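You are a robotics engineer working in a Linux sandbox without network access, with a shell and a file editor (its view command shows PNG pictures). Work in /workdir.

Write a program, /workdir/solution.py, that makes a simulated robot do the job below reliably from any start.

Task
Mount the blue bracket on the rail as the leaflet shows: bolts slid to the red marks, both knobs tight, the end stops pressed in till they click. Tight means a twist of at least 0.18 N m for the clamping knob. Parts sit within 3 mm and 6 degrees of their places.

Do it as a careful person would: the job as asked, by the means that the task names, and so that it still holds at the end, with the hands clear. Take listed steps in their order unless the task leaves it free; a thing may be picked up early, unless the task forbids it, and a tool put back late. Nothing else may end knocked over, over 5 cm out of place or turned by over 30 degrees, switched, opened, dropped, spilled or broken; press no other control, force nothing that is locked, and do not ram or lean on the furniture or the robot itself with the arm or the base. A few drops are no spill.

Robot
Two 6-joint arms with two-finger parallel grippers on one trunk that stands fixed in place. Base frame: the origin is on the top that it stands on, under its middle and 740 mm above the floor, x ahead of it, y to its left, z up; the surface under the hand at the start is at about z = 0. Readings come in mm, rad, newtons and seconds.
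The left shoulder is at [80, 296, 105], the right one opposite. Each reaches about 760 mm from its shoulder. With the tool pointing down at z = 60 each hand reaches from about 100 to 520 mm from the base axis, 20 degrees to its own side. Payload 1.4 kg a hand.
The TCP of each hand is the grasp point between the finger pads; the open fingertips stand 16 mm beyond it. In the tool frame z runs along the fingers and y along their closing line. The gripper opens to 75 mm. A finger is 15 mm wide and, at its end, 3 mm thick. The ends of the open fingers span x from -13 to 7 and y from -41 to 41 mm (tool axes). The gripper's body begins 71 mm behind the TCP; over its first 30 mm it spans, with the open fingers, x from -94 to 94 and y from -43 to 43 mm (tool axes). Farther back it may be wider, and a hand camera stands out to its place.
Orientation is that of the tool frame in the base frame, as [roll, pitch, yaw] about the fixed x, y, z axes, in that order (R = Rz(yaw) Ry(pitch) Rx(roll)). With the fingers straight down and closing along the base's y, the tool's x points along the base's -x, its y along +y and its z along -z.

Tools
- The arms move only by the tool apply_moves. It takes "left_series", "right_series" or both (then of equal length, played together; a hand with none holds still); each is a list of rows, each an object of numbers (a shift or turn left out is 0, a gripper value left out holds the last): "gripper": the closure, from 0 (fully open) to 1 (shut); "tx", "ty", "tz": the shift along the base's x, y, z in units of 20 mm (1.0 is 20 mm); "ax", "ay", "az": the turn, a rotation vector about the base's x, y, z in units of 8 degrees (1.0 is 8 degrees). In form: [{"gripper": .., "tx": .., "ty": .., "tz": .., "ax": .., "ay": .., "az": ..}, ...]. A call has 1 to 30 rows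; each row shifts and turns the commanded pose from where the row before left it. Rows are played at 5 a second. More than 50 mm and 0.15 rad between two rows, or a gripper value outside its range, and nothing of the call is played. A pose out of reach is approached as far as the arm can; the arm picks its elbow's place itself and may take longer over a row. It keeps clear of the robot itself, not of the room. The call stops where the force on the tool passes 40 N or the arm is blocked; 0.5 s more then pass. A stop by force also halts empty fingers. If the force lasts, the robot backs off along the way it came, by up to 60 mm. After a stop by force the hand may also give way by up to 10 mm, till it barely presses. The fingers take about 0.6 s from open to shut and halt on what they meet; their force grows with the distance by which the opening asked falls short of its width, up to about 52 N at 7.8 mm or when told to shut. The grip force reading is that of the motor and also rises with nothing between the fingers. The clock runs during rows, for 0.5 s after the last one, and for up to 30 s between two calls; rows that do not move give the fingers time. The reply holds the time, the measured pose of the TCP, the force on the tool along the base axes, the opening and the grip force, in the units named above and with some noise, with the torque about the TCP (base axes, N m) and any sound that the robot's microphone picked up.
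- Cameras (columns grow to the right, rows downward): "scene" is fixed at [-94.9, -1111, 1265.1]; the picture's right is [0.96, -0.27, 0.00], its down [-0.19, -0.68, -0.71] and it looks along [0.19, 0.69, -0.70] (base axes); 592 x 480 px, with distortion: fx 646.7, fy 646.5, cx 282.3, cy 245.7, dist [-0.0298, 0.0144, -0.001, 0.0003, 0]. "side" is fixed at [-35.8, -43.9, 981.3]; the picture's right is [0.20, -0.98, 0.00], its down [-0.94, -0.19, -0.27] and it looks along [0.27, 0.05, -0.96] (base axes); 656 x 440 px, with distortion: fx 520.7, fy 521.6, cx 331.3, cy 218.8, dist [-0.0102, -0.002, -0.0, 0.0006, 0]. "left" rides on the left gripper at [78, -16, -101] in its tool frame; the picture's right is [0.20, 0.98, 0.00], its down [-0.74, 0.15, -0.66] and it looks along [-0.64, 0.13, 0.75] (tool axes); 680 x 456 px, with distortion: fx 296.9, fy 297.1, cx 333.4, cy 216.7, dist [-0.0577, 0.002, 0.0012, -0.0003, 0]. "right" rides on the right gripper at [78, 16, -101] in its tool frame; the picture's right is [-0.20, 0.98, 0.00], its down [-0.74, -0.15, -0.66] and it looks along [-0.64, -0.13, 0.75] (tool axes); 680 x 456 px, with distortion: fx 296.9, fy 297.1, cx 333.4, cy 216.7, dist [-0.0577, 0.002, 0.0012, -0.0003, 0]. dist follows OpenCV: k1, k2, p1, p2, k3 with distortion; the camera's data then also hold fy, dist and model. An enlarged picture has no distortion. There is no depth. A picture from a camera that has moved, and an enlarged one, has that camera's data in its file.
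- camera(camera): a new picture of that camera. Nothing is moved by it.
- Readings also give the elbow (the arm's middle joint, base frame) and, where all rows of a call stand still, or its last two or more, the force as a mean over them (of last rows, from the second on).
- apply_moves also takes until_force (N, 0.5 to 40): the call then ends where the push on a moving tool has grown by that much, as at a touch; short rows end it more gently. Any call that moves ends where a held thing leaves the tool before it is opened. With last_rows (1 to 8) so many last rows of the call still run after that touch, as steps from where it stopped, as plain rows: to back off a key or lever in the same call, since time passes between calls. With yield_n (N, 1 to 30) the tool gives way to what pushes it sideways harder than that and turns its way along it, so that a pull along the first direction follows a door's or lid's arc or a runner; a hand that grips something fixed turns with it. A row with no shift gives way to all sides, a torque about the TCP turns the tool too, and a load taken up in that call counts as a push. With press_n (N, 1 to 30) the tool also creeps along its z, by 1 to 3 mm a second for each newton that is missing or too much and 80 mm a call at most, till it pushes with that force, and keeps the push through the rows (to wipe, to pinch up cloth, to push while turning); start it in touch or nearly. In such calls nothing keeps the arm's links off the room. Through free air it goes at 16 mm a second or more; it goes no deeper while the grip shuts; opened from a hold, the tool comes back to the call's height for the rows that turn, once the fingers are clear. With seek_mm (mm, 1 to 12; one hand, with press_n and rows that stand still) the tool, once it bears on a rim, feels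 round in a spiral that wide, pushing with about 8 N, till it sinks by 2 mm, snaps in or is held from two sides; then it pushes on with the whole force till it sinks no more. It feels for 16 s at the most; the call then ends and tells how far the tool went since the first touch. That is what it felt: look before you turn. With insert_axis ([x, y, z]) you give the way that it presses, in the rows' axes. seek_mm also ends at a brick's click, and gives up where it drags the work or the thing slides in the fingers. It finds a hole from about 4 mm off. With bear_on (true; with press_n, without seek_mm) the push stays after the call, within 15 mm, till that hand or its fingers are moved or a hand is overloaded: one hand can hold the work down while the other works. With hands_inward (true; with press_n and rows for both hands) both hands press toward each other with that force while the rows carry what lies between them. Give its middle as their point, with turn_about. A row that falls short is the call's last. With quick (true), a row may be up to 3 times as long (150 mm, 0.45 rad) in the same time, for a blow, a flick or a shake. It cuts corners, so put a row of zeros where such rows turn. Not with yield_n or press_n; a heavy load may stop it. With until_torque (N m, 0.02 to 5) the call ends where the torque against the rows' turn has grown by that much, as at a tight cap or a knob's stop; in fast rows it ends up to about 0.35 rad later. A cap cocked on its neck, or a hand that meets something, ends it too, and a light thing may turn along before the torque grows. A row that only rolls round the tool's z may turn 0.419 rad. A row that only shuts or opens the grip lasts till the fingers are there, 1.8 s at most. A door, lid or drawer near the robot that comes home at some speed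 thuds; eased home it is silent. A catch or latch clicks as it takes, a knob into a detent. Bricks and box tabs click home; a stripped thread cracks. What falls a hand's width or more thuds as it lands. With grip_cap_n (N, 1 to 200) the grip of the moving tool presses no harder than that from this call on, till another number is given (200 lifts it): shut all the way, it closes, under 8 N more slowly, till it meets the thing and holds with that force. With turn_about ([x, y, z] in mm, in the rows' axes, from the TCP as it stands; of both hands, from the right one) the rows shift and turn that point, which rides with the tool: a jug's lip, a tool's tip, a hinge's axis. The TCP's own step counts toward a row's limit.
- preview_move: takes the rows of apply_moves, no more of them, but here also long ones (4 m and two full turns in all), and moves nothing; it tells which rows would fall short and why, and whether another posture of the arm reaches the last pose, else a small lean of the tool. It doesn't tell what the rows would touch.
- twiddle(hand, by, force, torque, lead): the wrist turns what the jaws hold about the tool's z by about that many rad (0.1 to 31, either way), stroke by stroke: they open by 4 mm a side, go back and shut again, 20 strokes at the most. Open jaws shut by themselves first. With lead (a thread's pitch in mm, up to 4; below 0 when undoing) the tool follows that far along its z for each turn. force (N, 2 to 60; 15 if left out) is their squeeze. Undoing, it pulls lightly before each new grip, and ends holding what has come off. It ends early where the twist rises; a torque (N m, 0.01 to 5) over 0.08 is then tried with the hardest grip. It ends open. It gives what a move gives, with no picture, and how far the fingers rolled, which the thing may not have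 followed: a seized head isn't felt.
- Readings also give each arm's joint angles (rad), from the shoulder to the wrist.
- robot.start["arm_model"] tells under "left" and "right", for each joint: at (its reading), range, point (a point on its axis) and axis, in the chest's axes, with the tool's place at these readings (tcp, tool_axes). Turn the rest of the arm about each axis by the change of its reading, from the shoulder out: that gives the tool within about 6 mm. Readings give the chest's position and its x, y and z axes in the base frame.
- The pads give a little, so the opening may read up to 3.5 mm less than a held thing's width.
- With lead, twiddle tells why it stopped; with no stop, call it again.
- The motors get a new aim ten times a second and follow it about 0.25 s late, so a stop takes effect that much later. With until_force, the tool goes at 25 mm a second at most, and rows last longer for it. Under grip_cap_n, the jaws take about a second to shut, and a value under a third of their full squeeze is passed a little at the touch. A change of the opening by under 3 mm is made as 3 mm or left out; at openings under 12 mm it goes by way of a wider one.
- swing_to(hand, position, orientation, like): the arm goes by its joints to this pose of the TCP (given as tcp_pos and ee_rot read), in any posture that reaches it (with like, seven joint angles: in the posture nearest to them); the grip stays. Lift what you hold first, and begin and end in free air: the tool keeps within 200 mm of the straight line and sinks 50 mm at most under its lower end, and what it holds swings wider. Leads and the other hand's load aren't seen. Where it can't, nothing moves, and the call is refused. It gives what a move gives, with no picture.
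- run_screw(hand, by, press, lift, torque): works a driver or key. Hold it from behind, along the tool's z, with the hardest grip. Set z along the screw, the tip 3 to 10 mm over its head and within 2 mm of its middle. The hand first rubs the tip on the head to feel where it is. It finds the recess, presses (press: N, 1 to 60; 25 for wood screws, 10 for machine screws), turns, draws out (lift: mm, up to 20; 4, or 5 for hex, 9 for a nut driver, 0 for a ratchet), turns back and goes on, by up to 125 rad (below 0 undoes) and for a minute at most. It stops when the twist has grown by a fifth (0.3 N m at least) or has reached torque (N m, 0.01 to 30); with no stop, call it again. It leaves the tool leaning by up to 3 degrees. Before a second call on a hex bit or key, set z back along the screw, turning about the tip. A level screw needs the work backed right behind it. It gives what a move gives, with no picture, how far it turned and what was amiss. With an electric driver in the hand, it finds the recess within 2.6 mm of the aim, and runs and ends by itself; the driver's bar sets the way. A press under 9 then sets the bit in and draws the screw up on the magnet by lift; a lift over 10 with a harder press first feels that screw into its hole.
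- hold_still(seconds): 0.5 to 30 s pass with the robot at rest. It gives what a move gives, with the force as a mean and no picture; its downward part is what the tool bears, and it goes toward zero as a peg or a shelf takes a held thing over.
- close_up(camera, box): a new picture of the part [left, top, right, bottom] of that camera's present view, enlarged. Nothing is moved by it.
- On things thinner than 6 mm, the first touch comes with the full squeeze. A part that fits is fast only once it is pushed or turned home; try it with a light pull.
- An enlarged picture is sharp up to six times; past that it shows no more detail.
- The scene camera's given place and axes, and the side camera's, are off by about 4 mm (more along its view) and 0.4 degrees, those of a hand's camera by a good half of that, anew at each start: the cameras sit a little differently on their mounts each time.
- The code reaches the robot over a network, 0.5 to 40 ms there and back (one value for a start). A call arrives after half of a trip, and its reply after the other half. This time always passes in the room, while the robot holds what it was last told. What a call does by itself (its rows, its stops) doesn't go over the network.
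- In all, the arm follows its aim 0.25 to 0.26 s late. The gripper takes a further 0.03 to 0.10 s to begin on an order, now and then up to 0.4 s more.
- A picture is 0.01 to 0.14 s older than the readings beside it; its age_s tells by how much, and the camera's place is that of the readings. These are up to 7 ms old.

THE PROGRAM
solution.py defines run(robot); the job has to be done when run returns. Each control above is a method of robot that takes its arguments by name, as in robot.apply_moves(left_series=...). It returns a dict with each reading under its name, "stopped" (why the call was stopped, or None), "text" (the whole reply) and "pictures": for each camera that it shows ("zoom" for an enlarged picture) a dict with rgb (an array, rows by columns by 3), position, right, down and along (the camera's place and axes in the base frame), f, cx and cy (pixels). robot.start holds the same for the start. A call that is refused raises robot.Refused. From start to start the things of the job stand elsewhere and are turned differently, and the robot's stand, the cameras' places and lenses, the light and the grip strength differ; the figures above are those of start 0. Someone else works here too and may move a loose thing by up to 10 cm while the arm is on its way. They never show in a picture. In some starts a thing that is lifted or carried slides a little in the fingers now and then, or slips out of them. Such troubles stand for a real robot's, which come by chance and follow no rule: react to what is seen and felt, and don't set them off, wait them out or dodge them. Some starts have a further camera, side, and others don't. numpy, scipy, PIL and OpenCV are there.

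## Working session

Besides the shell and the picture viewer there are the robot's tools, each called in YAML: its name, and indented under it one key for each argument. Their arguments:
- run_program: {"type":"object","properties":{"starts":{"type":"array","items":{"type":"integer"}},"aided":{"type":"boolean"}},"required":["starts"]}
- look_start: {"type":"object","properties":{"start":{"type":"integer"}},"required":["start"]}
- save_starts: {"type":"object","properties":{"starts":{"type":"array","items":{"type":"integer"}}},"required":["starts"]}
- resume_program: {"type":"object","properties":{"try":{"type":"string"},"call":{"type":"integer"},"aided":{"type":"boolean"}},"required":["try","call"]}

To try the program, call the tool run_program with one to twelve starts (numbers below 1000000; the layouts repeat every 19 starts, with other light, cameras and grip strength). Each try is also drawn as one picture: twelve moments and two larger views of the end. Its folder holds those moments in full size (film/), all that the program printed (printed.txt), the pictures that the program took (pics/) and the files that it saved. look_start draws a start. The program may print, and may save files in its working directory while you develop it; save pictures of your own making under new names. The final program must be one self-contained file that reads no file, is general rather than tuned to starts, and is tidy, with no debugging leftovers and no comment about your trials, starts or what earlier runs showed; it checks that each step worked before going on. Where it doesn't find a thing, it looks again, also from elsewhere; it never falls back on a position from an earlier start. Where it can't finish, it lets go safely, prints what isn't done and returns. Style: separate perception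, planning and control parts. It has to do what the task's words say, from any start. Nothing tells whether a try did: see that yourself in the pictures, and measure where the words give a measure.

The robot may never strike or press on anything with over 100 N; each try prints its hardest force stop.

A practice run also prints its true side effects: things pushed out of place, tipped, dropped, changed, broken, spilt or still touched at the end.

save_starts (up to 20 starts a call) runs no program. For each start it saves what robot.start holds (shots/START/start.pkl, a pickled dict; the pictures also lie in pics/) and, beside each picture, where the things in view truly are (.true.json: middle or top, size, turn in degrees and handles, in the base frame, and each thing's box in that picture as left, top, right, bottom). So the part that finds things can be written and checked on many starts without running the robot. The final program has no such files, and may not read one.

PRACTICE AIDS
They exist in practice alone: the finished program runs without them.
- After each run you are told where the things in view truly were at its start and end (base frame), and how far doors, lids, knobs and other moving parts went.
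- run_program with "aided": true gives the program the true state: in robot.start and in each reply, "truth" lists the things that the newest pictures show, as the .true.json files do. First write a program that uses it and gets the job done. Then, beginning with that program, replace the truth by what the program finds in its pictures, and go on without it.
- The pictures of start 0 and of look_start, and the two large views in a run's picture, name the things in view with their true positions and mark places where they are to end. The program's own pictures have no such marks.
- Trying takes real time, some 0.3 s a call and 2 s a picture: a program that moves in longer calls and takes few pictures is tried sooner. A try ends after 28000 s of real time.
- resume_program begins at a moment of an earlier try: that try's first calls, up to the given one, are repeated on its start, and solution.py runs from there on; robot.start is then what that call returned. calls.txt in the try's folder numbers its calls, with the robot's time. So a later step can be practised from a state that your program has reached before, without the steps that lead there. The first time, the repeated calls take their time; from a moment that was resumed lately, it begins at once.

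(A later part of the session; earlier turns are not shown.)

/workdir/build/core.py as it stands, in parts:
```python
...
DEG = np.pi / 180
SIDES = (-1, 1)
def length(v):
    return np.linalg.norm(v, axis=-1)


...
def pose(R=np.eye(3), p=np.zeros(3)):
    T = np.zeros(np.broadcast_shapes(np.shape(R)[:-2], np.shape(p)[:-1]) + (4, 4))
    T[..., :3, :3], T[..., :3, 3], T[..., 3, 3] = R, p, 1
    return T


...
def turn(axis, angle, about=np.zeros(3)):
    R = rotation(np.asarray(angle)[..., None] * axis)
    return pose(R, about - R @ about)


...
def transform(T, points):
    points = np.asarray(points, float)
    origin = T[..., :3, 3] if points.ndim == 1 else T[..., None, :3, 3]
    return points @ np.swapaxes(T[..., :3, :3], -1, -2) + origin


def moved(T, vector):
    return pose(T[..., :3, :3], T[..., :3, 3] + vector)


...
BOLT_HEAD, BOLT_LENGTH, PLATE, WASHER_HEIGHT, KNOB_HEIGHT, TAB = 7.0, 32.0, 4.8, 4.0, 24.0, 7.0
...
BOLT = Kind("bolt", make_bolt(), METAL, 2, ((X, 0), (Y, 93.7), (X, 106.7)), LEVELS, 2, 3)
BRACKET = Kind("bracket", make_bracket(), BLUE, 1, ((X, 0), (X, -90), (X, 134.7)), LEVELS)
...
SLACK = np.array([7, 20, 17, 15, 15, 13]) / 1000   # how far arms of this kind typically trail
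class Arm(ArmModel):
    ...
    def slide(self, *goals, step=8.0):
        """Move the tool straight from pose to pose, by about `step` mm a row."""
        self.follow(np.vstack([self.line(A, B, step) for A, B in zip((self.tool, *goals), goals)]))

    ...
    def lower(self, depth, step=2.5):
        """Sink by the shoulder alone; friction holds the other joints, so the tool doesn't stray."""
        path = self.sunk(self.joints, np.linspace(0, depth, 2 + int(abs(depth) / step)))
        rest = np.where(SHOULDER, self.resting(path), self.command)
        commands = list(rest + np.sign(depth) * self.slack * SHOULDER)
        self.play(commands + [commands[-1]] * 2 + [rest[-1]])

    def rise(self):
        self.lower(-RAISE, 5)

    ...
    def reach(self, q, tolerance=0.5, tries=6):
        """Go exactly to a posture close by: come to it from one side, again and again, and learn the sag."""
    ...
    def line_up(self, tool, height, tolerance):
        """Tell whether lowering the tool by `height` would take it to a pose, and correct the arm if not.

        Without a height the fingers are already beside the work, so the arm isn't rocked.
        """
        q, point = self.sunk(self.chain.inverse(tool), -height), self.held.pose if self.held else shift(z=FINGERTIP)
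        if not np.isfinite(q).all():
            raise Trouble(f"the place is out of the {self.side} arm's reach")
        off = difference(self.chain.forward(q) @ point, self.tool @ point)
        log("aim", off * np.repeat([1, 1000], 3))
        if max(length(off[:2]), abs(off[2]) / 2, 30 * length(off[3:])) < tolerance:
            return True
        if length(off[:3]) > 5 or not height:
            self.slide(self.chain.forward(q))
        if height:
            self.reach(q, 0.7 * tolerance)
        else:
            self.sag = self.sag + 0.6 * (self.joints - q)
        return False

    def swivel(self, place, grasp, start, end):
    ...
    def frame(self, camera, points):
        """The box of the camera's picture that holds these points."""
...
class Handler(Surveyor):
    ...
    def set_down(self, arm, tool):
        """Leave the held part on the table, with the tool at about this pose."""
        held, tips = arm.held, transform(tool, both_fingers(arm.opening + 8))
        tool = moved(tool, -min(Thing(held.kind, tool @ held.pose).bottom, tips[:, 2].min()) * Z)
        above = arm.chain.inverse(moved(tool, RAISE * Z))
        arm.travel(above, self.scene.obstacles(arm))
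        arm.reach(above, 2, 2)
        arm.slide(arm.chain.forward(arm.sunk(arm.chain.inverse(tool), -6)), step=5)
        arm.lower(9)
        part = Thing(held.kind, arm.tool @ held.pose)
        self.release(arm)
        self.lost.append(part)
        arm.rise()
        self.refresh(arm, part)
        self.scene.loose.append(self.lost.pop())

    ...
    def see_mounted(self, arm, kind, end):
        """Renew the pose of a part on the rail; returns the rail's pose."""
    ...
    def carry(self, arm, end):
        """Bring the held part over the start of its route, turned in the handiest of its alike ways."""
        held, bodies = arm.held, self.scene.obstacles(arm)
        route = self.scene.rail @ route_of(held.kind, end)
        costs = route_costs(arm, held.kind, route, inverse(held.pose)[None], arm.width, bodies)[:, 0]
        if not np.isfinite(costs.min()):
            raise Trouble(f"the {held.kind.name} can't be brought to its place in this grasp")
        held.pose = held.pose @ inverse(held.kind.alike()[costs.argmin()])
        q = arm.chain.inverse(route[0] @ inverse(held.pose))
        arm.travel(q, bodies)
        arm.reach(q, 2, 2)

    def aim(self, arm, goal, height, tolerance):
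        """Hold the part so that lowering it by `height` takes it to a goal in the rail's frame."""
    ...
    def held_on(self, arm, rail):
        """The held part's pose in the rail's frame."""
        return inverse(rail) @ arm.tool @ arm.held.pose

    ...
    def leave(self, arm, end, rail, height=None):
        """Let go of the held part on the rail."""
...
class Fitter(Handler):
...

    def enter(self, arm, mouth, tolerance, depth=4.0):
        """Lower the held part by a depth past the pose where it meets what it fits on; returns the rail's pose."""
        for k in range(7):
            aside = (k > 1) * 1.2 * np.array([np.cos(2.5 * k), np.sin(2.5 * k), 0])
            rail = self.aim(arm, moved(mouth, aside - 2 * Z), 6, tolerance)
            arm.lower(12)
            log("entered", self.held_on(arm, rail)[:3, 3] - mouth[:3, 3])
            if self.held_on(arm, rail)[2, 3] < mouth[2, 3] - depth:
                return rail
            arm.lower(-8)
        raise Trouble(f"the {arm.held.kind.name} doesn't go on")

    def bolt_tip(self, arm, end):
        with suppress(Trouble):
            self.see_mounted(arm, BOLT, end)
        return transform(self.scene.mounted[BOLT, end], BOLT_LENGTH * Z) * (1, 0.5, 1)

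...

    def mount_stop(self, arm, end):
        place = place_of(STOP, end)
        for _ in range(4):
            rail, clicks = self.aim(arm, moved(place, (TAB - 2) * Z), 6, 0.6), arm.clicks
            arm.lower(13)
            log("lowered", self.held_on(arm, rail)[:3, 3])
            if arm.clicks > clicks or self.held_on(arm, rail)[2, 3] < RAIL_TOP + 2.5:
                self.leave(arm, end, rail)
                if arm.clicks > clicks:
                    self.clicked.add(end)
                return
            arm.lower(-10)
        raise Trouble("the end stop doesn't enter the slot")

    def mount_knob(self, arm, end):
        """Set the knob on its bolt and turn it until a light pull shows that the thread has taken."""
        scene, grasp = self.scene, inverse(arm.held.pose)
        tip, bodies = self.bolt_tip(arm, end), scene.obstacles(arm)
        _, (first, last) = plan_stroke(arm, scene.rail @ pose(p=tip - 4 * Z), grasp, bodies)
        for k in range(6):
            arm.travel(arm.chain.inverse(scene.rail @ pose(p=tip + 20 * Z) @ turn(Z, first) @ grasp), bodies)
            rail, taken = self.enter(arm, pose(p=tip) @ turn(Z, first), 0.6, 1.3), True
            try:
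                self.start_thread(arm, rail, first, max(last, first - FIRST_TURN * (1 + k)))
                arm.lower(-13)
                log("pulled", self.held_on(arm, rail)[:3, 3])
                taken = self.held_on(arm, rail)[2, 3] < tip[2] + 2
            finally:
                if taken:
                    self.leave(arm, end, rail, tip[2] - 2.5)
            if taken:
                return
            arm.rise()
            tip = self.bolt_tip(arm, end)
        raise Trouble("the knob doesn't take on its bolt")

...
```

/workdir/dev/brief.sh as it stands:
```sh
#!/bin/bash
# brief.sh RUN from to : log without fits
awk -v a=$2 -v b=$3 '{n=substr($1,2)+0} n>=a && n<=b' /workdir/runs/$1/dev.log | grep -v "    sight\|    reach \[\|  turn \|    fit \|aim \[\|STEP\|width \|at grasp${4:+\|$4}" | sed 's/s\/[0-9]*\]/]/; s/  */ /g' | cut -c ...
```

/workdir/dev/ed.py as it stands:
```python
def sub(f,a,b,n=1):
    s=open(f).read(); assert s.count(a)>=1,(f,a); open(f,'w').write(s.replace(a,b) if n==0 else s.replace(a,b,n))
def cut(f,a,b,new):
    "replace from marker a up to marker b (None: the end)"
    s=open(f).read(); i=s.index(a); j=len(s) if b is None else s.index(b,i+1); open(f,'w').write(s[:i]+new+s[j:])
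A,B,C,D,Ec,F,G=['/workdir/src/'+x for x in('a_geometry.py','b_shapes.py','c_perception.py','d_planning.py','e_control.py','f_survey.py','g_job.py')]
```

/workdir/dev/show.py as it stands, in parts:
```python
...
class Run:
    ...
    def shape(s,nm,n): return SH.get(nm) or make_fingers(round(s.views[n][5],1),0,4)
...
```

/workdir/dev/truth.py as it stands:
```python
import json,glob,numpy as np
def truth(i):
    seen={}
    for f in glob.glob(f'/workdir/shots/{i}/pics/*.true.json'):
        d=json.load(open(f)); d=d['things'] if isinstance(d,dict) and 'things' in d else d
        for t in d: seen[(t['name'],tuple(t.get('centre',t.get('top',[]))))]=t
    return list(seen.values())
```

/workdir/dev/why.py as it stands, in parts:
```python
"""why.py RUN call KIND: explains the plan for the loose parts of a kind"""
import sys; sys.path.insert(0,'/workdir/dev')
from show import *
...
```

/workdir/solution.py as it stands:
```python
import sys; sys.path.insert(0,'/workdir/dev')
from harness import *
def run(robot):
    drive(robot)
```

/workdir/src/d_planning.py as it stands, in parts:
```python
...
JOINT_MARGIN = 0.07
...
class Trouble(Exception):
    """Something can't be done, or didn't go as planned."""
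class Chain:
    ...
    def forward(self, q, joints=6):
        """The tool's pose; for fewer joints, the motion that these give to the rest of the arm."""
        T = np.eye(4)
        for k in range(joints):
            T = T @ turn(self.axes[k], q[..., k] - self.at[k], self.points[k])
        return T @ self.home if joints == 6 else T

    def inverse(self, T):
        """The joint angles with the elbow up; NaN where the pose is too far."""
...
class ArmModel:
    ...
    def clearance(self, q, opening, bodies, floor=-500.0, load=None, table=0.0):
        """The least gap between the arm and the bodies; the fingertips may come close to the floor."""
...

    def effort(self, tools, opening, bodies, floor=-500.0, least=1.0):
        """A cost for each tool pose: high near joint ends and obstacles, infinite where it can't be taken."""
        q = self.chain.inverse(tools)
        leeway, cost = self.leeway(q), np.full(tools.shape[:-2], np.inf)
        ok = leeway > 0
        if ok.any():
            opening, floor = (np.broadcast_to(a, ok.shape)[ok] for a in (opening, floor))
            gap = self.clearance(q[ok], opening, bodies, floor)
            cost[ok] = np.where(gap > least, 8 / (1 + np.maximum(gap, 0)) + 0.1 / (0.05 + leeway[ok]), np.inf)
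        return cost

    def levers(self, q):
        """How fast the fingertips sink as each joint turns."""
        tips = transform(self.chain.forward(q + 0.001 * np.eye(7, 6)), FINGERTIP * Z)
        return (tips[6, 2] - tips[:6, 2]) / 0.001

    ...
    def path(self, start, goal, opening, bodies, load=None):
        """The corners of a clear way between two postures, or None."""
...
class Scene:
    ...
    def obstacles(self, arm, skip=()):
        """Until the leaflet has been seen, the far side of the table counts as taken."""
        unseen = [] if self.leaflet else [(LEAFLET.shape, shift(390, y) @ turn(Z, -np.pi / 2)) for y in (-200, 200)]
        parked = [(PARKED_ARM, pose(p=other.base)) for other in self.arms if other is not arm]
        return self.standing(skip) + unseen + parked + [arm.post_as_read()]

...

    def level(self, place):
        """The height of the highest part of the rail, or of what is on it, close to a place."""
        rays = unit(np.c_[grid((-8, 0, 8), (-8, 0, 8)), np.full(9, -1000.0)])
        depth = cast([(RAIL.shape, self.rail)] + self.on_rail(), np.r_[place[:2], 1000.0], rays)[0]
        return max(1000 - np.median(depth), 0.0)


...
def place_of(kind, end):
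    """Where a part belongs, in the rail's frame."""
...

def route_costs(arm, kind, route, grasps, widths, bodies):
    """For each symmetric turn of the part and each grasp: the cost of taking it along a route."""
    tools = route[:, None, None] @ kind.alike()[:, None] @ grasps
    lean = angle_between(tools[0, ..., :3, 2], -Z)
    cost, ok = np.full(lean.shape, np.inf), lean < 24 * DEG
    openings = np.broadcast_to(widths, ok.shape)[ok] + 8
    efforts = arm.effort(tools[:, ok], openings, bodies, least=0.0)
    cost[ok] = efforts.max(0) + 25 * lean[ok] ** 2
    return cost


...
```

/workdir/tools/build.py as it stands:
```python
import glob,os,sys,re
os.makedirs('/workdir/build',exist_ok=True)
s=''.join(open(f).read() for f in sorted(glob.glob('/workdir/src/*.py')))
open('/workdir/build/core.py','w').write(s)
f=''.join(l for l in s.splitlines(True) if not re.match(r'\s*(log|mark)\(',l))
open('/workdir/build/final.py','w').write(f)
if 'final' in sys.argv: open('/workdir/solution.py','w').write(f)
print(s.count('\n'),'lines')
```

```bash
cd /workdir && python - <<'EOF'
import sys; sys.path.insert(0,'/workdir/dev')
from ed import *
cut(D,"    def effort(","    def levers(",'''    def effort(self, tools, opening, bodies, floor=-500.0, least=1.0, leniency=0.0):
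        """A cost for each tool pose: high near joint ends and obstacles, infinite where it can't be taken."""
        q = self.chain.inverse(tools)
        leeway, cost = self.leeway(q) + leniency * JOINT_MARGIN / 2, np.full(tools.shape[:-2], np.inf)
        ok = leeway > 0
        if ok.any():
            opening, floor = (np.broadcast_to(a, ok.shape)[ok] for a in (opening, floor))
            gap = self.clearance(q[ok], opening, bodies, floor) + leniency
            cost[ok] = np.where(gap > least, 8 / (1 + np.maximum(gap, 0)) + 0.1 / (0.03 + leeway[ok]), np.inf)
        return cost

''')
sub(D,"def route_costs(arm, kind, route, grasps, widths, bodies):","def route_costs(arm, kind, route, grasps, widths, bodies, leniency=0.0):")
sub(D,"lean < 24 * DEG\n","lean < (24 + 6 * leniency) * DEG\n")
sub(D,"efforts = arm.effort(tools[:, ok], openings, bodies, least=0.0)","efforts = arm.effort(tools[:, ok], openings, bodies, least=0.0, leniency=leniency)")
sub(G,"inverse(held.pose)[None], arm.width, bodies)[:, 0]","inverse(held.pose)[None], arm.width, bodies, 1.0)[:, 0]")
cut(G,"    def enter(","    def mount_stop(",'''    def enter(self, arm, end, tolerance, depth=4.0, angle=0.0):
        """Lower the held part by a depth over the bolt at one end, or over both; returns the rail's pose and the tip.

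        A miss may drag the bolt along its slot, so the bolt is seen anew before each attempt.
        """
        for k in range(7):
            with suppress(Trouble):
                if end:
                    self.see_mounted(arm, BOLT, end)
            tip = self.scene.bolt_tip(end)
            aside = (k > 1) * np.array([np.cos(2.5 * k), np.sin(2.5 * k), 0])
            rail = self.aim(arm, pose(p=tip + aside - 2 * Z) @ turn(Z, angle), 6, tolerance)
            arm.lower(12)
            log("entered", self.held_on(arm, rail)[:3, 3] - tip)
            if self.held_on(arm, rail)[2, 3] < tip[2] - depth:
                return rail, tip
            arm.lower(-30, 5)
        raise Trouble(f"the {arm.held.kind.name} doesn't go on")

    def mount_bracket(self, arm, end):
        place = place_of(BRACKET, end)
        rail, _ = self.enter(arm, end, 0.8)
        arm.slide(rail @ moved(place, 3 * Z) @ inverse(arm.held.pose), step=3)
        rail = self.aim(arm, place, 3, 0.8)
        arm.lower(9)
        log("lowered", self.held_on(arm, rail)[:3, 3])
        self.leave(arm, end, rail)

    def mount_washer(self, arm, end):
        rail, _ = self.enter(arm, end, 0.5)
        self.leave(arm, end, rail)

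''')
sub(G,"tip, bodies = self.bolt_tip(arm, end), scene.obstacles(arm)","tip, bodies = scene.bolt_tip(end), scene.obstacles(arm)")
sub(G,"pose(p=tip + 20 * Z)","pose(p=tip + 28 * Z)")
sub(G,"rail, taken = self.enter(arm, pose(p=tip) @ turn(Z, first), 0.6, 1.3), True","(rail, tip), taken = self.enter(arm, end, 0.6, 1.3, first), True")
sub(G,"""            arm.rise()
            tip = self.bolt_tip(arm, end)
""","""            arm.rise()
""")
sub(D,"    def level(self, place):",'''    def bolt_tip(self, end):
        """The tip of the bolt at one end, or the point midway between both, in the rail's frame."""
        tips = [transform(self.mounted[BOLT, side], BOLT_LENGTH * Z) for side in ((end,) if end else SIDES)]
        return np.mean(tips, 0) * (abs(end), abs(end) / 2, 1)

    def level(self, place):''')
EOF
python tools/build.py; awk '{n=substr($1,2)+0} n>=1012 && n<=1043' runs/029_start21/dev.log | grep "aim \[\|mounted\|turn" | sed 's/s\/[0-9]*\]/]/; s/  */ /g' | cut -c1-100 | tail -20; dev/brief.sh 029_start21 120 135 | tail -4;  dev/brief.sh 029_start21 236 270 | grep -v "score 0.[0-4]\|score -" | tail -9
```

```text
2370 lines
[1012 1716] aim [ 1.3 1.1 1.9 0.5 -4.4 2.5]
[1014 1719] turn -33 [-0.9, -0.1, 68.7] aim 0.0 trim 0.5 twist 0.04 30.2
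[1015 1721] turn -67 [-1.0, -1.8, 68.0] aim 0.0 trim 1.0 twist 0.05 30.2
[1016 1723] turn -88 [-0.3, -1.3, 68.3] aim 0.0 trim 1.1 twist 0.08 30.2
[1021 1728] mounted knob 1 0.76 [ 0.4 -0.1 7.2 2.6 -4.8 -1282.2]
[1021 1728] aim [-0.2 3.3 3.2 -2.2 -6.3 7.8]
[1024 1730] mounted knob 1 0.80 [ 0.6 0. 7.1 2.6 -5.1 -1275.1]
[1024 1730] aim [ -1.2 1.1 5.7 -10.7 -3.3 -1.8]
[1027 1732] mounted knob 1 0.79 [ 0.4 0.1 7.2 3.2 -4.2 -1271.9]
[1027 1732] aim [ 3.6 -3.4 2.7 -19.6 -17.3 0.1]
[1030 1734] mounted knob 1 0.80 [ 0.7 0. 7.1 3.9 -4.4 -1271.8]
[1030 1734] aim [-3.4 2.7 -0.8 10.8 16.8 0.8]
[1033 1736] mounted knob 1 0.80 [ 0.6 0.2 7. 4.3 -4.6 -1273.1]
[1033 1736] aim [ 4. -3. 0.1 -7.4 -14.9 -0.4]
[1036 1737] mounted knob 1 0.78 [ 0.7 0.1 7.1 4.9 -4.9 -1273.6]
[1036 1737] aim [-4.6 3.5 -4.3 15.9 21.2 -0.6]
[1039 1739] mounted knob 1 0.80 [ 0.7 0.2 7. 4.2 -6.6 -1272.2]
[1039 1739] aim [ 3.3 -2.3 -0.7 -2.5 -11.7 -0.8]
[1042 1741] mounted knob 1 0.80 [ 0.7 0. 7. 5.9 -5.7 -1272.5]
[1042 1741] aim [-3.4 2.5 -1.9 11.4 16.3 -0.6]
[130 231] locate BOARD1 pic 95 sup 0.41 col 0.54 strain 2.0 score 0.62 [ 267.1 -243.1 5.2] tilt 0.1 0.3s
[130 231] plan bolt left 23.9 end 0 lean 4 [362.8 304.5 56.4] 22.0 [ 87.7 100. 16.7]
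[133 248] locate BOLT pic 133 sup 0.00 col 0.00 strain 0.0 score 0.00 [ 0. 0. 16.] tilt 0.0 0.3s
[133 248] TROUBLE the bolt isn't where it was
[242 492] held 0.70 [-0.8 -0. 1. -2.3 -7.7 -5. ]
[251 514] TROUBLE the bolt isn't where it was
[269 556] locate BOLT pic 269 sup 0.53 col 0.87 strain 0.4 score 0.88 [ 422.2 -221.3 19.5] tilt 1.0 0.6s
[269 556] settled BOLT pic 269 sup 0.54 col 0.88 strain 0.7 score 0.88 [ 423. -220.9 16.5] tilt 0.3 0.0s
[269 556] plan bolt right 2.1 end 1 lean 0 [ 423. -221.8 76. ] 22.0 None
```

```bash
cd /workdir && python - <<'EOF'
import sys; sys.path.insert(0,'/workdir/dev')
from ed import *
sub(Ec,"""        if length(off[:3]) > 5 or not height:
            self.slide(self.chain.forward(q))
        if height:
            self.reach(q, 0.7 * tolerance)
        else:
            self.sag = self.sag + 0.6 * (self.joints - q)
        return False
""","""        ways = np.sign(q - self.joints)
        if length(off[:3]) > 5 or not height:
            self.slide(self.chain.forward(q))
        if height:
            self.reach(q, 0.7 * tolerance)
        else:
            self.sag = self.sag + 0.4 * (self.joints - q)
            self.slack = np.clip(self.slack - 0.3 * ways * (self.joints - q), SLACK / 2, 2 * SLACK)
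        return False
""")
EOF
python tools/build.py; python dev/p1.py 0 | tail -1
```

```text
2372 lines
0 2s bolt:L2 bolt:L2 brac:R2 wash:L4 wash:L4 knob:R2/8 knob:R2/8 end :R3 end :R4/8
```

run_program:
  starts: [39,41,42,43,44,45,46,47,48,49,50,56]

```text
start 39: the program ran to its end; ended at 2255 s after 1357 calls; force stops 0; side effects: none; picture: runs/030_start39/film.png
truly, at the start (base frame, mm): slotted rail middle [213.0, -6.0, 27.0], turned -28.0 degrees; angle bracket middle [343.0, -158.0, 33.0], turned -172.0 degrees; short slot bolt middle [305.0, 405.0, 6.0], turned -90.0 degrees; gold washer middle [220.0, 299.0, 23.0], turned -98.0 degrees; short slot bolt middle [288.0, 154.0, 6.0], turned -84.0 degrees; gold washer middle [210.0, 230.0, 23.0], turned -98.0 degrees; clamping knob middle [217.0, -176.0, 24.0], turned -108.0 degrees; end stop middle [237.0, -315.0, 24.0], turned -90.0 degrees; clamping knob middle [225.0, -239.0, 24.0], turned -90.0 degrees; end stop middle [338.0, -326.0, 15.0], turned 0.0 degrees; bracket board middle [265.0, -240.0, 10.0], turned -90.0 degrees; short bolt board middle [248.0, 285.0, 12.0], turned -98.0 degrees; rail leaflet middle [556.0, 114.0, 133.0], turned -80.0 degrees
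truly, at the end (base frame, mm): slotted rail middle [213.0, -6.0, 27.0], turned -28.0 degrees; angle bracket middle [215.0, -1.0, 77.0], turned -28.0 degrees; short slot bolt middle [180.0, 12.0, 59.0], turned 148.0 degrees; gold washer middle [246.0, -23.0, 61.0], turned 60.0 degrees; short slot bolt middle [245.0, -23.0, 59.0], turned 148.0 degrees; gold washer middle [181.0, 12.0, 61.0], turned 159.0 degrees; clamping knob middle [245.0, -23.0, 75.0], turned -75.0 degrees; end stop middle [144.0, 31.0, 58.0], turned -28.0 degrees; clamping knob middle [180.0, 12.0, 75.0], turned -18.0 degrees; end stop middle [282.0, -43.0, 58.0], turned 151.0 degrees; blue cloth middle [135.0, -682.0, 20.0], its own corners [[141.0, -562.0, 1.0], [179.0, -674.0, 3.0], [58.0, -740.0, 1.0], [79.0, -615.0, 1.0]], 29% lying open; short bolt board middle [248.0, 285.0, 12.0], turned -98.0 degrees; bracket board middle [265.0, -240.0, 10.0], turned -90.0 degrees
undone []

start 41: the program ran to its end; ended at 2241 s after 1429 calls; force stops 0; side effects: none; picture: runs/030_start41/film.png
truly, at the start (base frame, mm): slotted rail middle [203.0, -20.0, 27.0], turned -11.0 degrees; angle bracket middle [309.0, -262.0, 35.0], turned 70.0 degrees; short slot bolt middle [221.0, 319.0, 28.0], turned 136.0 degrees; gold washer middle [250.0, 263.0, 23.0], turned -86.0 degrees; short slot bolt middle [270.0, 327.0, 28.0], turned 173.0 degrees; gold washer middle [256.0, 193.0, 23.0], turned -86.0 degrees; clamping knob middle [214.0, -203.0, 24.0], turned 82.0 degrees; end stop middle [237.0, -365.0, 24.0], turned -90.0 degrees; clamping knob middle [225.0, -289.0, 24.0], turned -90.0 degrees; end stop middle [297.0, -365.0, 24.0], turned -90.0 degrees; short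 bolt board middle [281.0, 256.0, 12.0], turned -86.0 degrees; bracket board middle [265.0, -290.0, 10.0], turned -90.0 degrees; rail leaflet middle [484.0, 14.0, 133.0], turned -95.0 degrees
truly, at the end (base frame, mm): slotted rail middle [203.0, -20.0, 27.0], turned -11.0 degrees; angle bracket middle [204.0, -14.0, 77.0], turned -11.0 degrees; short slot bolt middle [166.0, -13.0, 59.0], turned -15.0 degrees; gold washer middle [166.0, -13.0, 61.0], turned 112.0 degrees; short slot bolt middle [240.0, -27.0, 59.0], turned -15.0 degrees; gold washer middle [241.0, -27.0, 61.0], turned 110.0 degrees; clamping knob middle [166.0, -13.0, 75.0], turned -113.0 degrees; end stop middle [126.0, -5.0, 58.0], turned -12.0 degrees; clamping knob middle [240.0, -27.0, 75.0], turned 71.0 degrees; end stop middle [280.0, -35.0, 58.0], turned -11.0 degrees; blue cloth middle [135.0, -732.0, 20.0], its own corners [[141.0, -612.0, 1.0], [179.0, -724.0, 3.0], [58.0, -790.0, 1.0], [79.0, -665.0, 1.0]], 29% lying open; bracket board middle [265.0, -290.0, 10.0], turned -90.0 degrees; short bolt board middle [281.0, 256.0, 12.0], turned -86.0 degrees
undone []

start 42: the program ran to its end; ended at 1754 s after 1190 calls; force stops 0; side effects: none; picture: runs/030_start42/film.png
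truly, at the start (base frame, mm): slotted rail middle [240.0, 21.0, 27.0], turned 176.0 degrees; angle bracket middle [297.0, -266.0, 35.0], turned -74.0 degrees; short slot bolt middle [299.0, 272.0, 28.0], turned 23.0 degrees; gold washer middle [253.0, 203.0, 23.0], turned -69.0 degrees; short slot bolt middle [232.0, 291.0, 28.0], turned -147.0 degrees; gold washer middle [277.0, 138.0, 23.0], turned -69.0 degrees; clamping knob middle [225.0, -221.0, 24.0], turned -90.0 degrees; end stop middle [237.0, -365.0, 24.0], turned -90.0 degrees; clamping knob middle [223.0, -329.0, 24.0], turned -94.0 degrees; end stop middle [297.0, -365.0, 24.0], turned -90.0 degrees; bracket board middle [265.0, -290.0, 10.0], turned -90.0 degrees; short bolt board middle [284.0, 204.0, 12.0], turned -69.0 degrees; rail leaflet middle [544.0, -28.0, 133.0], turned -91.0 degrees
truly, at the end (base frame, mm): slotted rail middle [240.0, 21.0, 27.0], turned 176.0 degrees; angle bracket middle [241.0, 15.0, 77.0], turned 175.0 degrees; short slot bolt middle [278.0, 18.0, 59.0], turned 172.0 degrees; gold washer middle [278.0, 18.0, 61.0], turned -34.0 degrees; short slot bolt middle [203.0, 24.0, 59.0], turned 172.0 degrees; gold washer middle [202.0, 24.0, 61.0], turned -68.0 degrees; clamping knob middle [203.0, 24.0, 75.0], turned 46.0 degrees; end stop middle [318.0, 15.0, 58.0], turned -4.0 degrees; clamping knob middle [278.0, 18.0, 75.0], turned 76.0 degrees; end stop middle [162.0, 27.0, 58.0], turned -5.0 degrees; blue cloth middle [135.0, -732.0, 20.0], its own corners [[141.0, -612.0, 1.0], [179.0, -724.0, 3.0], [58.0, -790.0, 1.0], [79.0, -665.0, 1.0]], 29% lying open; bracket board middle [266.0, -290.0, 10.0], turned -89.0 degrees; short bolt board middle [284.0, 204.0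, 12.0], turned -69.0 degrees
undone []

start 43: the program ran to its end; ended at 1695 s after 1049 calls; force stops 0; side effects: none; picture: runs/030_start43/film.png
truly, at the start (base frame, mm): slotted rail middle [215.0, 2.0, 27.0], turned -17.0 degrees; angle bracket middle [338.0, -167.0, 34.0], turned -2.0 degrees; short slot bolt middle [255.0, 206.0, 28.0], turned 153.0 degrees; gold washer middle [230.0, 320.0, 23.0], turned -99.0 degrees; short slot bolt middle [217.0, 372.0, 28.0], turned 31.0 degrees; gold washer middle [219.0, 251.0, 23.0], turned -99.0 degrees; clamping knob middle [230.0, -183.0, 24.0], turned 83.0 degrees; end stop middle [237.0, -315.0, 24.0], turned -90.0 degrees; clamping knob middle [225.0, -239.0, 24.0], turned -90.0 degrees; end stop middle [297.0, -315.0, 24.0], turned -90.0 degrees; short bolt board middle [258.0, 306.0, 12.0], turned -99.0 degrees; bracket board middle [265.0, -240.0, 10.0], turned -90.0 degrees; rail leaflet middle [518.0, 116.0, 133.0], turned -106.0 degrees
truly, at the end (base frame, mm): slotted rail middle [215.0, 2.0, 27.0], turned -17.0 degrees; angle bracket middle [217.0, 8.0, 77.0], turned -17.0 degrees; short slot bolt middle [252.0, -9.0, 59.0], turned -21.0 degrees; gold washer middle [180.0, 13.0, 61.0], turned 47.0 degrees; short slot bolt middle [180.0, 13.0, 59.0], turned -21.0 degrees; gold washer middle [253.0, -10.0, 61.0], turned 110.0 degrees; clamping knob middle [252.0, -9.0, 75.0], turned 137.0 degrees; end stop middle [140.0, 25.0, 58.0], turned 163.0 degrees; clamping knob middle [180.0, 13.0, 75.0], turned 89.0 degrees; end stop middle [290.0, -21.0, 58.0], turned -18.0 degrees; blue cloth middle [135.0, -682.0, 20.0], its own corners [[141.0, -562.0, 1.0],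 [179.0, -674.0, 3.0], [58.0, -740.0, 1.0], [79.0, -615.0, 1.0]], 29% lying open; short bolt board middle [258.0, 306.0, 12.0], turned -99.0 degrees; bracket board middle [265.0, -240.0, 10.0], turned -90.0 degrees
undone []

start 44: the program ran to its end; ended at 1890 s after 1243 calls; force stops 0; side effects: none; picture: runs/030_start44/film.png
truly, at the start (base frame, mm): slotted rail middle [268.0, -78.0, 27.0], turned 149.0 degrees; angle bracket middle [332.0, -296.0, 35.0], turned -134.0 degrees; short slot bolt middle [247.0, 306.0, 6.0], turned -49.0 degrees; gold washer middle [236.0, 180.0, 23.0], turned -74.0 degrees; short slot bolt middle [202.0, 232.0, 28.0], turned -101.0 degrees; gold washer middle [255.0, 113.0, 23.0], turned -74.0 degrees; clamping knob middle [225.0, -271.0, 24.0], turned -90.0 degrees; end stop middle [237.0, -415.0, 24.0], turned -90.0 degrees; clamping knob middle [227.0, -354.0, 24.0], turned -81.0 degrees; end stop middle [297.0, -415.0, 24.0], turned -90.0 degrees; bracket board middle [265.0, -340.0, 10.0], turned -90.0 degrees; short bolt board middle [268.0, 179.0, 12.0], turned -74.0 degrees; rail leaflet middle [555.0, -87.0, 133.0], turned -84.0 degrees
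truly, at the end (base frame, mm): slotted rail middle [268.0, -78.0, 27.0], turned 149.0 degrees; angle bracket middle [264.0, -82.0, 77.0], turned 149.0 degrees; short slot bolt middle [235.0, -58.0, 59.0], turned -35.0 degrees; gold washer middle [299.0, -97.0, 61.0], turned 67.0 degrees; short slot bolt middle [300.0, -97.0, 59.0], turned -35.0 degrees; gold washer middle [234.0, -58.0, 61.0], turned 68.0 degrees; clamping knob middle [235.0, -58.0, 75.0], turned 42.0 degrees; end stop middle [335.0, -118.0, 58.0], turned -31.0 degrees; clamping knob middle [300.0, -97.0, 75.0], turned 51.0 degrees; end stop middle [201.0, -38.0, 58.0], turned 149.0 degrees; blue cloth middle [135.0, -782.0, 20.0], its own corners [[141.0, -662.0, 1.0], [179.0, -774.0, 3.0], [58.0, -840.0, 1.0], [79.0, -715.0, 1.0]], 29% lying open; bracket board middle [266.0, -340.0, 10.0], turned -90.0 degrees; short bolt board middle [268.0, 179.0, 12.0], turned -74.0 degrees
undone []

start 45: the program ran to its end; ended at 2217 s after 1398 calls; force stops 0; side effects: none; picture: runs/030_start45/film.png
truly, at the start (base frame, mm): slotted rail middle [192.0, -2.0, 27.0], turned -40.0 degrees; angle bracket middle [297.0, -205.0, 35.0], turned -90.0 degrees; short slot bolt middle [339.0, 339.0, 9.0], turned -73.0 degrees; gold washer middle [209.0, 323.0, 23.0], turned -67.0 degrees; short slot bolt middle [266.0, 323.0, 28.0], turned -173.0 degrees; gold washer middle [236.0, 258.0, 23.0], turned -67.0 degrees; clamping knob middle [225.0, -171.0, 24.0], turned -90.0 degrees; end stop middle [237.0, -315.0, 24.0], turned -90.0 degrees; clamping knob middle [238.0, -260.0, 24.0], turned -114.0 degrees; end stop middle [297.0, -315.0, 24.0], turned -90.0 degrees;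 bracket board middle [265.0, -240.0, 10.0], turned -90.0 degrees; short bolt board middle [241.0, 325.0, 12.0], turned -67.0 degrees; rail leaflet middle [542.0, 110.0, 133.0], turned -103.0 degrees
truly, at the end (base frame, mm): slotted rail middle [192.0, -2.0, 27.0], turned -40.0 degrees; angle bracket middle [197.0, 2.0, 77.0], turned -40.0 degrees; short slot bolt middle [221.0, -27.0, 59.0], turned -44.0 degrees; gold washer middle [222.0, -27.0, 61.0], turned 75.0 degrees; short slot bolt middle [163.0, 22.0, 59.0], turned -44.0 degrees; gold washer middle [163.0, 22.0, 61.0], turned 90.0 degrees; clamping knob middle [163.0, 22.0, 75.0], turned 74.0 degrees; end stop middle [251.0, -52.0, 58.0], turned -40.0 degrees; clamping knob middle [221.0, -27.0, 75.0], turned 10.0 degrees; end stop middle [133.0, 48.0, 58.0], turned 140.0 degrees; blue cloth middle [135.0, -682.0, 20.0], its own corners [[141.0, -562.0, 1.0], [179.0, -674.0, 3.0], [58.0, -740.0, 1.0], [79.0, -615.0, 1.0]], 29% lying open; short bolt board middle [240.0, 326.0, 12.0], turned -67.0 degrees; bracket board middle [266.0, -240.0, 10.0], turned -90.0 degrees
undone []

start 46: the program ran to its end; ended at 2280 s after 1421 calls; force stops 0; side effects: none; picture: runs/030_start46/film.png
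truly, at the start (base frame, mm): slotted rail middle [242.0, 42.0, 27.0], turned 176.0 degrees; angle bracket middle [296.0, -122.0, 35.0], turned -91.0 degrees; short slot bolt middle [312.0, 478.0, 28.0], turned -96.0 degrees; gold washer middle [263.0, 389.0, 23.0], turned -70.0 degrees; short slot bolt middle [310.0, 433.0, 28.0], turned 7.0 degrees; gold washer middle [287.0, 323.0, 23.0], turned -70.0 degrees; clamping knob middle [154.0, -60.0, 12.0], turned 53.0 degrees; end stop middle [233.0, -231.0, 24.0], turned -91.0 degrees; clamping knob middle [223.0, -155.0, 24.0], turned -91.0 degrees; end stop middle [345.0, -232.0, 7.0], turned -6.0 degrees; short bolt board middle [295.0, 390.0, 12.0], turned -70.0 degrees; rail leaflet middle [531.0, 122.0, 133.0], turned -88.0 degrees; bracket board middle [263.0, -157.0, 10.0], turned -91.0 degrees; blue cloth middle [135.0, -582.0, 20.0], its own corners [[141.0, -462.0, 1.0], [179.0, -574.0, 3.0], [58.0, -640.0, 1.0], [79.0, -515.0, 1.0]], 29% lying open
truly, at the end (base frame, mm): slotted rail middle [242.0, 42.0, 27.0], turned 176.0 degrees; angle bracket middle [241.0, 37.0, 77.0], turned 176.0 degrees; short slot bolt middle [280.0, 40.0, 59.0], turned 172.0 degrees; gold washer middle [203.0, 45.0, 61.0], turned 153.0 degrees; short slot bolt middle [203.0, 45.0, 59.0], turned -8.0 degrees; gold washer middle [280.0, 39.0, 61.0], turned -85.0 degrees; clamping knob middle [203.0, 45.0, 75.0], turned -80.0 degrees; end stop middle [164.0, 47.0, 58.0], turned -4.0 degrees; clamping knob middle [280.0, 40.0, 75.0], turned -34.0 degrees; end stop middle [320.0, 37.0, 58.0], turned 176.0 degrees; blue cloth middle [136.0, -582.0, 18.0], its own corners [[141.0, -462.0, 1.0], [178.0, -574.0, 1.0], [58.0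, -640.0, 1.0], [79.0, -515.0, 1.0]], 29% lying open; short bolt board middle [294.0, 390.0, 12.0], turned -70.0 degrees
undone []

start 47: the program ran to its end; ended at 1926 s after 1235 calls; force stops 0; side effects: none; picture: runs/030_start47/film.png
truly, at the start (base frame, mm): slotted rail middle [197.0, 31.0, 27.0], turned -4.0 degrees; angle bracket middle [297.0, -205.0, 35.0], turned -90.0 degrees; short slot bolt middle [277.0, 386.0, 28.0], turned 77.0 degrees; gold washer middle [207.0, 324.0, 23.0], turned -92.0 degrees; short slot bolt middle [294.0, 244.0, 28.0], turned -92.0 degrees; gold washer middle [205.0, 254.0, 23.0], turned -92.0 degrees; clamping knob middle [225.0, -171.0, 24.0], turned -90.0 degrees; end stop middle [237.0, -315.0, 24.0], turned -90.0 degrees; clamping knob middle [230.0, -261.0, 24.0], turned 47.0 degrees; end stop middle [322.0, -305.0, 19.0], turned 11.0 degrees; bracket board middle [265.0, -240.0, 10.0], turned -90.0 degrees; short bolt board middle [237.0, 313.0, 12.0], turned -92.0 degrees; rail leaflet middle [544.0, 32.0, 133.0], turned -87.0 degrees
truly, at the end (base frame, mm): slotted rail middle [197.0, 31.0, 27.0], turned -4.0 degrees; angle bracket middle [198.0, 37.0, 77.0], turned -3.0 degrees; gold washer middle [235.0, 29.0, 61.0], turned 58.0 degrees; short slot bolt middle [235.0, 29.0, 59.0], turned 172.0 degrees; gold washer middle [159.0, 33.0, 61.0], turned 101.0 degrees; clamping knob middle [235.0, 29.0, 75.0], turned -23.0 degrees; end stop middle [119.0, 36.0, 58.0], turned 177.0 degrees; clamping knob middle [159.0, 33.0, 75.0], turned -107.0 degrees; end stop middle [275.0, 26.0, 58.0], turned -3.0 degrees; blue cloth middle [135.0, -682.0, 20.0], its own corners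 [[141.0, -562.0, 1.0], [179.0, -674.0, 2.0], [58.0, -740.0, 1.0], [79.0, -615.0, 1.0]], 29% lying open; short bolt board middle [237.0, 313.0, 12.0], turned -92.0 degrees; bracket board middle [264.0, -240.0, 10.0], turned -90.0 degrees
undone []

start 48: the program ran to its end; ended at 1989 s after 1230 calls; force stops 0; side effects: none; picture: runs/030_start48/film.png
truly, at the start (base frame, mm): slotted rail middle [200.0, -19.0, 27.0], turned 170.0 degrees; angle bracket middle [288.0, -193.0, 35.0], turned 73.0 degrees; short slot bolt middle [271.0, 310.0, 28.0], turned 152.0 degrees; gold washer middle [182.0, 327.0, 23.0], turned -83.0 degrees; short slot bolt middle [236.0, 395.0, 28.0], turned -170.0 degrees; gold washer middle [190.0, 258.0, 23.0], turned -83.0 degrees; clamping knob middle [175.0, -171.0, 24.0], turned -90.0 degrees; end stop middle [187.0, -315.0, 24.0], turned -90.0 degrees; clamping knob middle [185.0, -226.0, 24.0], turned 149.0 degrees; end stop middle [288.0, -307.0, 15.0], turned 0.0 degrees; short bolt board middle [213.0, 321.0, 12.0], turned -83.0 degrees; bracket board middle [215.0, -240.0, 10.0], turned -90.0 degrees; rail leaflet middle [527.0, -2.0, 133.0], turned -86.0 degrees
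truly, at the end (base frame, mm): slotted rail middle [200.0, -19.0, 27.0], turned 170.0 degrees; angle bracket middle [199.0, -24.0, 77.0], turned 170.0 degrees; short slot bolt middle [237.0, -26.0, 59.0], turned -14.0 degrees; gold washer middle [163.0, -12.0, 61.0], turned -145.0 degrees; short slot bolt middle [162.0, -12.0, 59.0], turned 166.0 degrees; gold washer middle [236.0, -26.0, 61.0], turned -85.0 degrees; clamping knob middle [162.0, -12.0, 75.0], turned -46.0 degrees; end stop middle [277.0, -33.0, 58.0], turned -10.0 degrees; clamping knob middle [237.0, -26.0, 75.0], turned -75.0 degrees; end stop middle [123.0, -5.0, 58.0], turned -8.0 degrees; blue cloth middle [85.0, -682.0, 20.0], its own corners [[91.0, -562.0, 1.0], [129.0, -674.0, 3.0], [8.0, -740.0, 1.0], [29.0, -615.0, 1.0]], 29% lying open; short bolt board middle [213.0, 321.0, 12.0], turned -83.0 degrees; bracket board middle [215.0, -240.0, 10.0], turned -90.0 degrees
undone []

start 49: the program ran to its end; ended at 1958 s after 1256 calls; force stops 0; side effects: none; picture: runs/030_start49/film.png
truly, at the start (base frame, mm): slotted rail middle [273.0, 28.0, 27.0], turned 14.0 degrees; angle bracket middle [320.0, -130.0, 35.0], turned 45.0 degrees; short slot bolt middle [212.0, 405.0, 28.0], turned -167.0 degrees; gold washer middle [232.0, 324.0, 23.0], turned -79.0 degrees; short slot bolt middle [327.0, 246.0, 28.0], turned -158.0 degrees; gold washer middle [245.0, 255.0, 23.0], turned -79.0 degrees; clamping knob middle [209.0, -91.0, 24.0], turned -95.0 degrees; end stop middle [237.0, -265.0, 24.0], turned -90.0 degrees; clamping knob middle [225.0, -189.0, 24.0], turned -90.0 degrees; end stop middle [326.0, -262.0, 19.0], turned 18.0 degrees; short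 bolt board middle [263.0, 320.0, 12.0], turned -79.0 degrees; bracket board middle [265.0, -190.0, 10.0], turned -90.0 degrees; rail leaflet middle [576.0, 96.0, 133.0], turned -91.0 degrees; blue cloth middle [135.0, -632.0, 20.0], its own corners [[141.0, -512.0, 1.0], [179.0, -624.0, 3.0], [58.0, -690.0, 1.0], [79.0, -565.0, 1.0]], 29% lying open
truly, at the end (base frame, mm): slotted rail middle [273.0, 28.0, 27.0], turned 14.0 degrees; angle bracket middle [272.0, 33.0, 77.0], turned 13.0 degrees; short slot bolt middle [236.0, 19.0, 59.0], turned 10.0 degrees; gold washer middle [236.0, 19.0, 61.0], turned 86.0 degrees; short slot bolt middle [309.0, 37.0, 59.0], turned 10.0 degrees; gold washer middle [309.0, 37.0, 61.0], turned 148.0 degrees; clamping knob middle [236.0, 19.0, 75.0], turned -82.0 degrees; end stop middle [349.0, 46.0, 58.0], turned -166.0 degrees; clamping knob middle [309.0, 37.0, 75.0], turned 0.0 degrees; end stop middle [197.0, 10.0, 58.0], turned 14.0 degrees; blue cloth middle [135.0, -632.0, 20.0], its own corners [[141.0, -512.0, 1.0], [179.0, -624.0, 3.0], [58.0, -690.0, 1.0], [79.0, -565.0, 1.0]], 29% lying open; short bolt board middle [263.0, 320.0, 12.0], turned -79.0 degrees; bracket board middle [265.0, -190.0, 10.0], turned -90.0 degrees
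undone []

start 50: the program ran to its end; ended at 1717 s after 1191 calls; force stops 0; side effects: none; picture: runs/030_start50/film.png
truly, at the start (base frame, mm): slotted rail middle [245.0, -14.0, 27.0], turned 149.0 degrees; angle bracket middle [297.0, -205.0, 35.0], turned -90.0 degrees; short slot bolt middle [289.0, 185.0, 28.0], turned 91.0 degrees; gold washer middle [234.0, 294.0, 23.0], turned -100.0 degrees; short slot bolt middle [284.0, 329.0, 28.0], turned 172.0 degrees; gold washer middle [222.0, 225.0, 23.0], turned -100.0 degrees; clamping knob middle [190.0, -149.0, 12.0], turned -155.0 degrees; end stop middle [237.0, -315.0, 24.0], turned -90.0 degrees; clamping knob middle [225.0, -239.0, 24.0], turned -90.0 degrees; end stop middle [297.0, -315.0, 24.0], turned -90.0 degrees; short bolt board middle [262.0, 279.0, 12.0], turned -100.0 degrees; bracket board middle [265.0, -240.0, 10.0], turned -90.0 degrees; rail leaflet middle [554.0, 33.0, 133.0], turned -87.0 degrees
truly, at the end (base frame, mm): slotted rail middle [245.0, -14.0, 27.0], turned 149.0 degrees; angle bracket middle [241.0, -18.0, 77.0], turned 149.0 degrees; short slot bolt middle [279.0, -34.0, 59.0], turned 149.0 degrees; gold washer middle [278.0, -34.0, 61.0], turned -96.0 degrees; short slot bolt middle [213.0, 5.0, 59.0], turned 146.0 degrees; gold washer middle [212.0, 5.0, 61.0], turned -79.0 degrees; clamping knob middle [213.0, 5.0, 75.0], turned -43.0 degrees; end stop middle [312.0, -54.0, 58.0], turned -30.0 degrees; clamping knob middle [279.0, -34.0, 75.0], turned 57.0 degrees; end stop middle [178.0, 26.0, 58.0], turned -31.0 degrees; blue cloth middle [135.0, -682.0, 20.0], its own corners [[141.0, -562.0, 1.0], [179.0, -674.0, 3.0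], [58.0, -740.0, 1.0], [79.0, -615.0, 1.0]], 29% lying open; short bolt board middle [262.0, 279.0, 12.0], turned -100.0 degrees; bracket board middle [266.0, -240.0, 10.0], turned -90.0 degrees
undone []

start 56: the program ran to its end; ended at 3380 s after 1875 calls; force stops 0; side effects: none; picture: runs/030_start56/film.png
truly, at the start (base frame, mm): slotted rail middle [204.0, 24.0, 27.0], turned 67.0 degrees; angle bracket middle [297.0, -205.0, 35.0], turned -90.0 degrees; short slot bolt middle [278.0, 255.0, 28.0], turned -160.0 degrees; gold washer middle [229.0, 318.0, 23.0], turned -109.0 degrees; short slot bolt middle [257.0, 158.0, 6.0], turned -109.0 degrees; gold washer middle [207.0, 252.0, 23.0], turned -109.0 degrees; clamping knob middle [225.0, -171.0, 24.0], turned -90.0 degrees; end stop middle [237.0, -315.0, 24.0], turned -90.0 degrees; clamping knob middle [225.0, -239.0, 24.0], turned -90.0 degrees; end stop middle [348.0, -294.0, 11.0], turned 25.0 degrees; short bolt board middle [255.0, 299.0, 12.0], turned -109.0 degrees; bracket board middle [265.0, -240.0, 10.0], turned -90.0 degrees; rail leaflet middle [505.0, 44.0, 133.0], turned -75.0 degrees
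truly, at the end (base frame, mm): slotted rail middle [204.0, 24.0, 27.0], turned 67.0 degrees; angle bracket middle [297.0, -205.0, 35.0], turned -90.0 degrees; short slot bolt middle [219.0, 57.0, 58.0], turned -113.0 degrees; gold washer middle [229.0, 318.0, 23.0], turned -109.0 degrees; short slot bolt middle [342.0, 350.0, 16.0], turned 61.0 degrees; gold washer middle [207.0, 252.0, 23.0], turned -109.0 degrees; clamping knob middle [225.0, -171.0, 24.0], turned -90.0 degrees; end stop middle [237.0, -315.0, 24.0], turned -90.0 degrees; clamping knob middle [225.0, -239.0, 24.0], turned -90.0 degrees; end stop middle [348.0, -294.0, 11.0], turned 25.0 degrees; blue cloth middle [135.0, -682.0, 20.0], its own corners [[141.0, -562.0, 1.0], [179.0, -674.0, 3.0], [58.0, -740.0, 1.0], [79.0, -615.0, 1.0]], 29% lying open; short bolt board middle [255.0, 299.0, 12.0], turned -109.0 degrees; bracket board middle [265.0, -240.0, 10.0], turned -90.0 degrees
undone [('bolt', -1), ('bracket', 0), ('washer', -1), ('washer', 1), ('knob', -1), ('knob', 1), ('end stop', -1), ('end stop', 1)]
```

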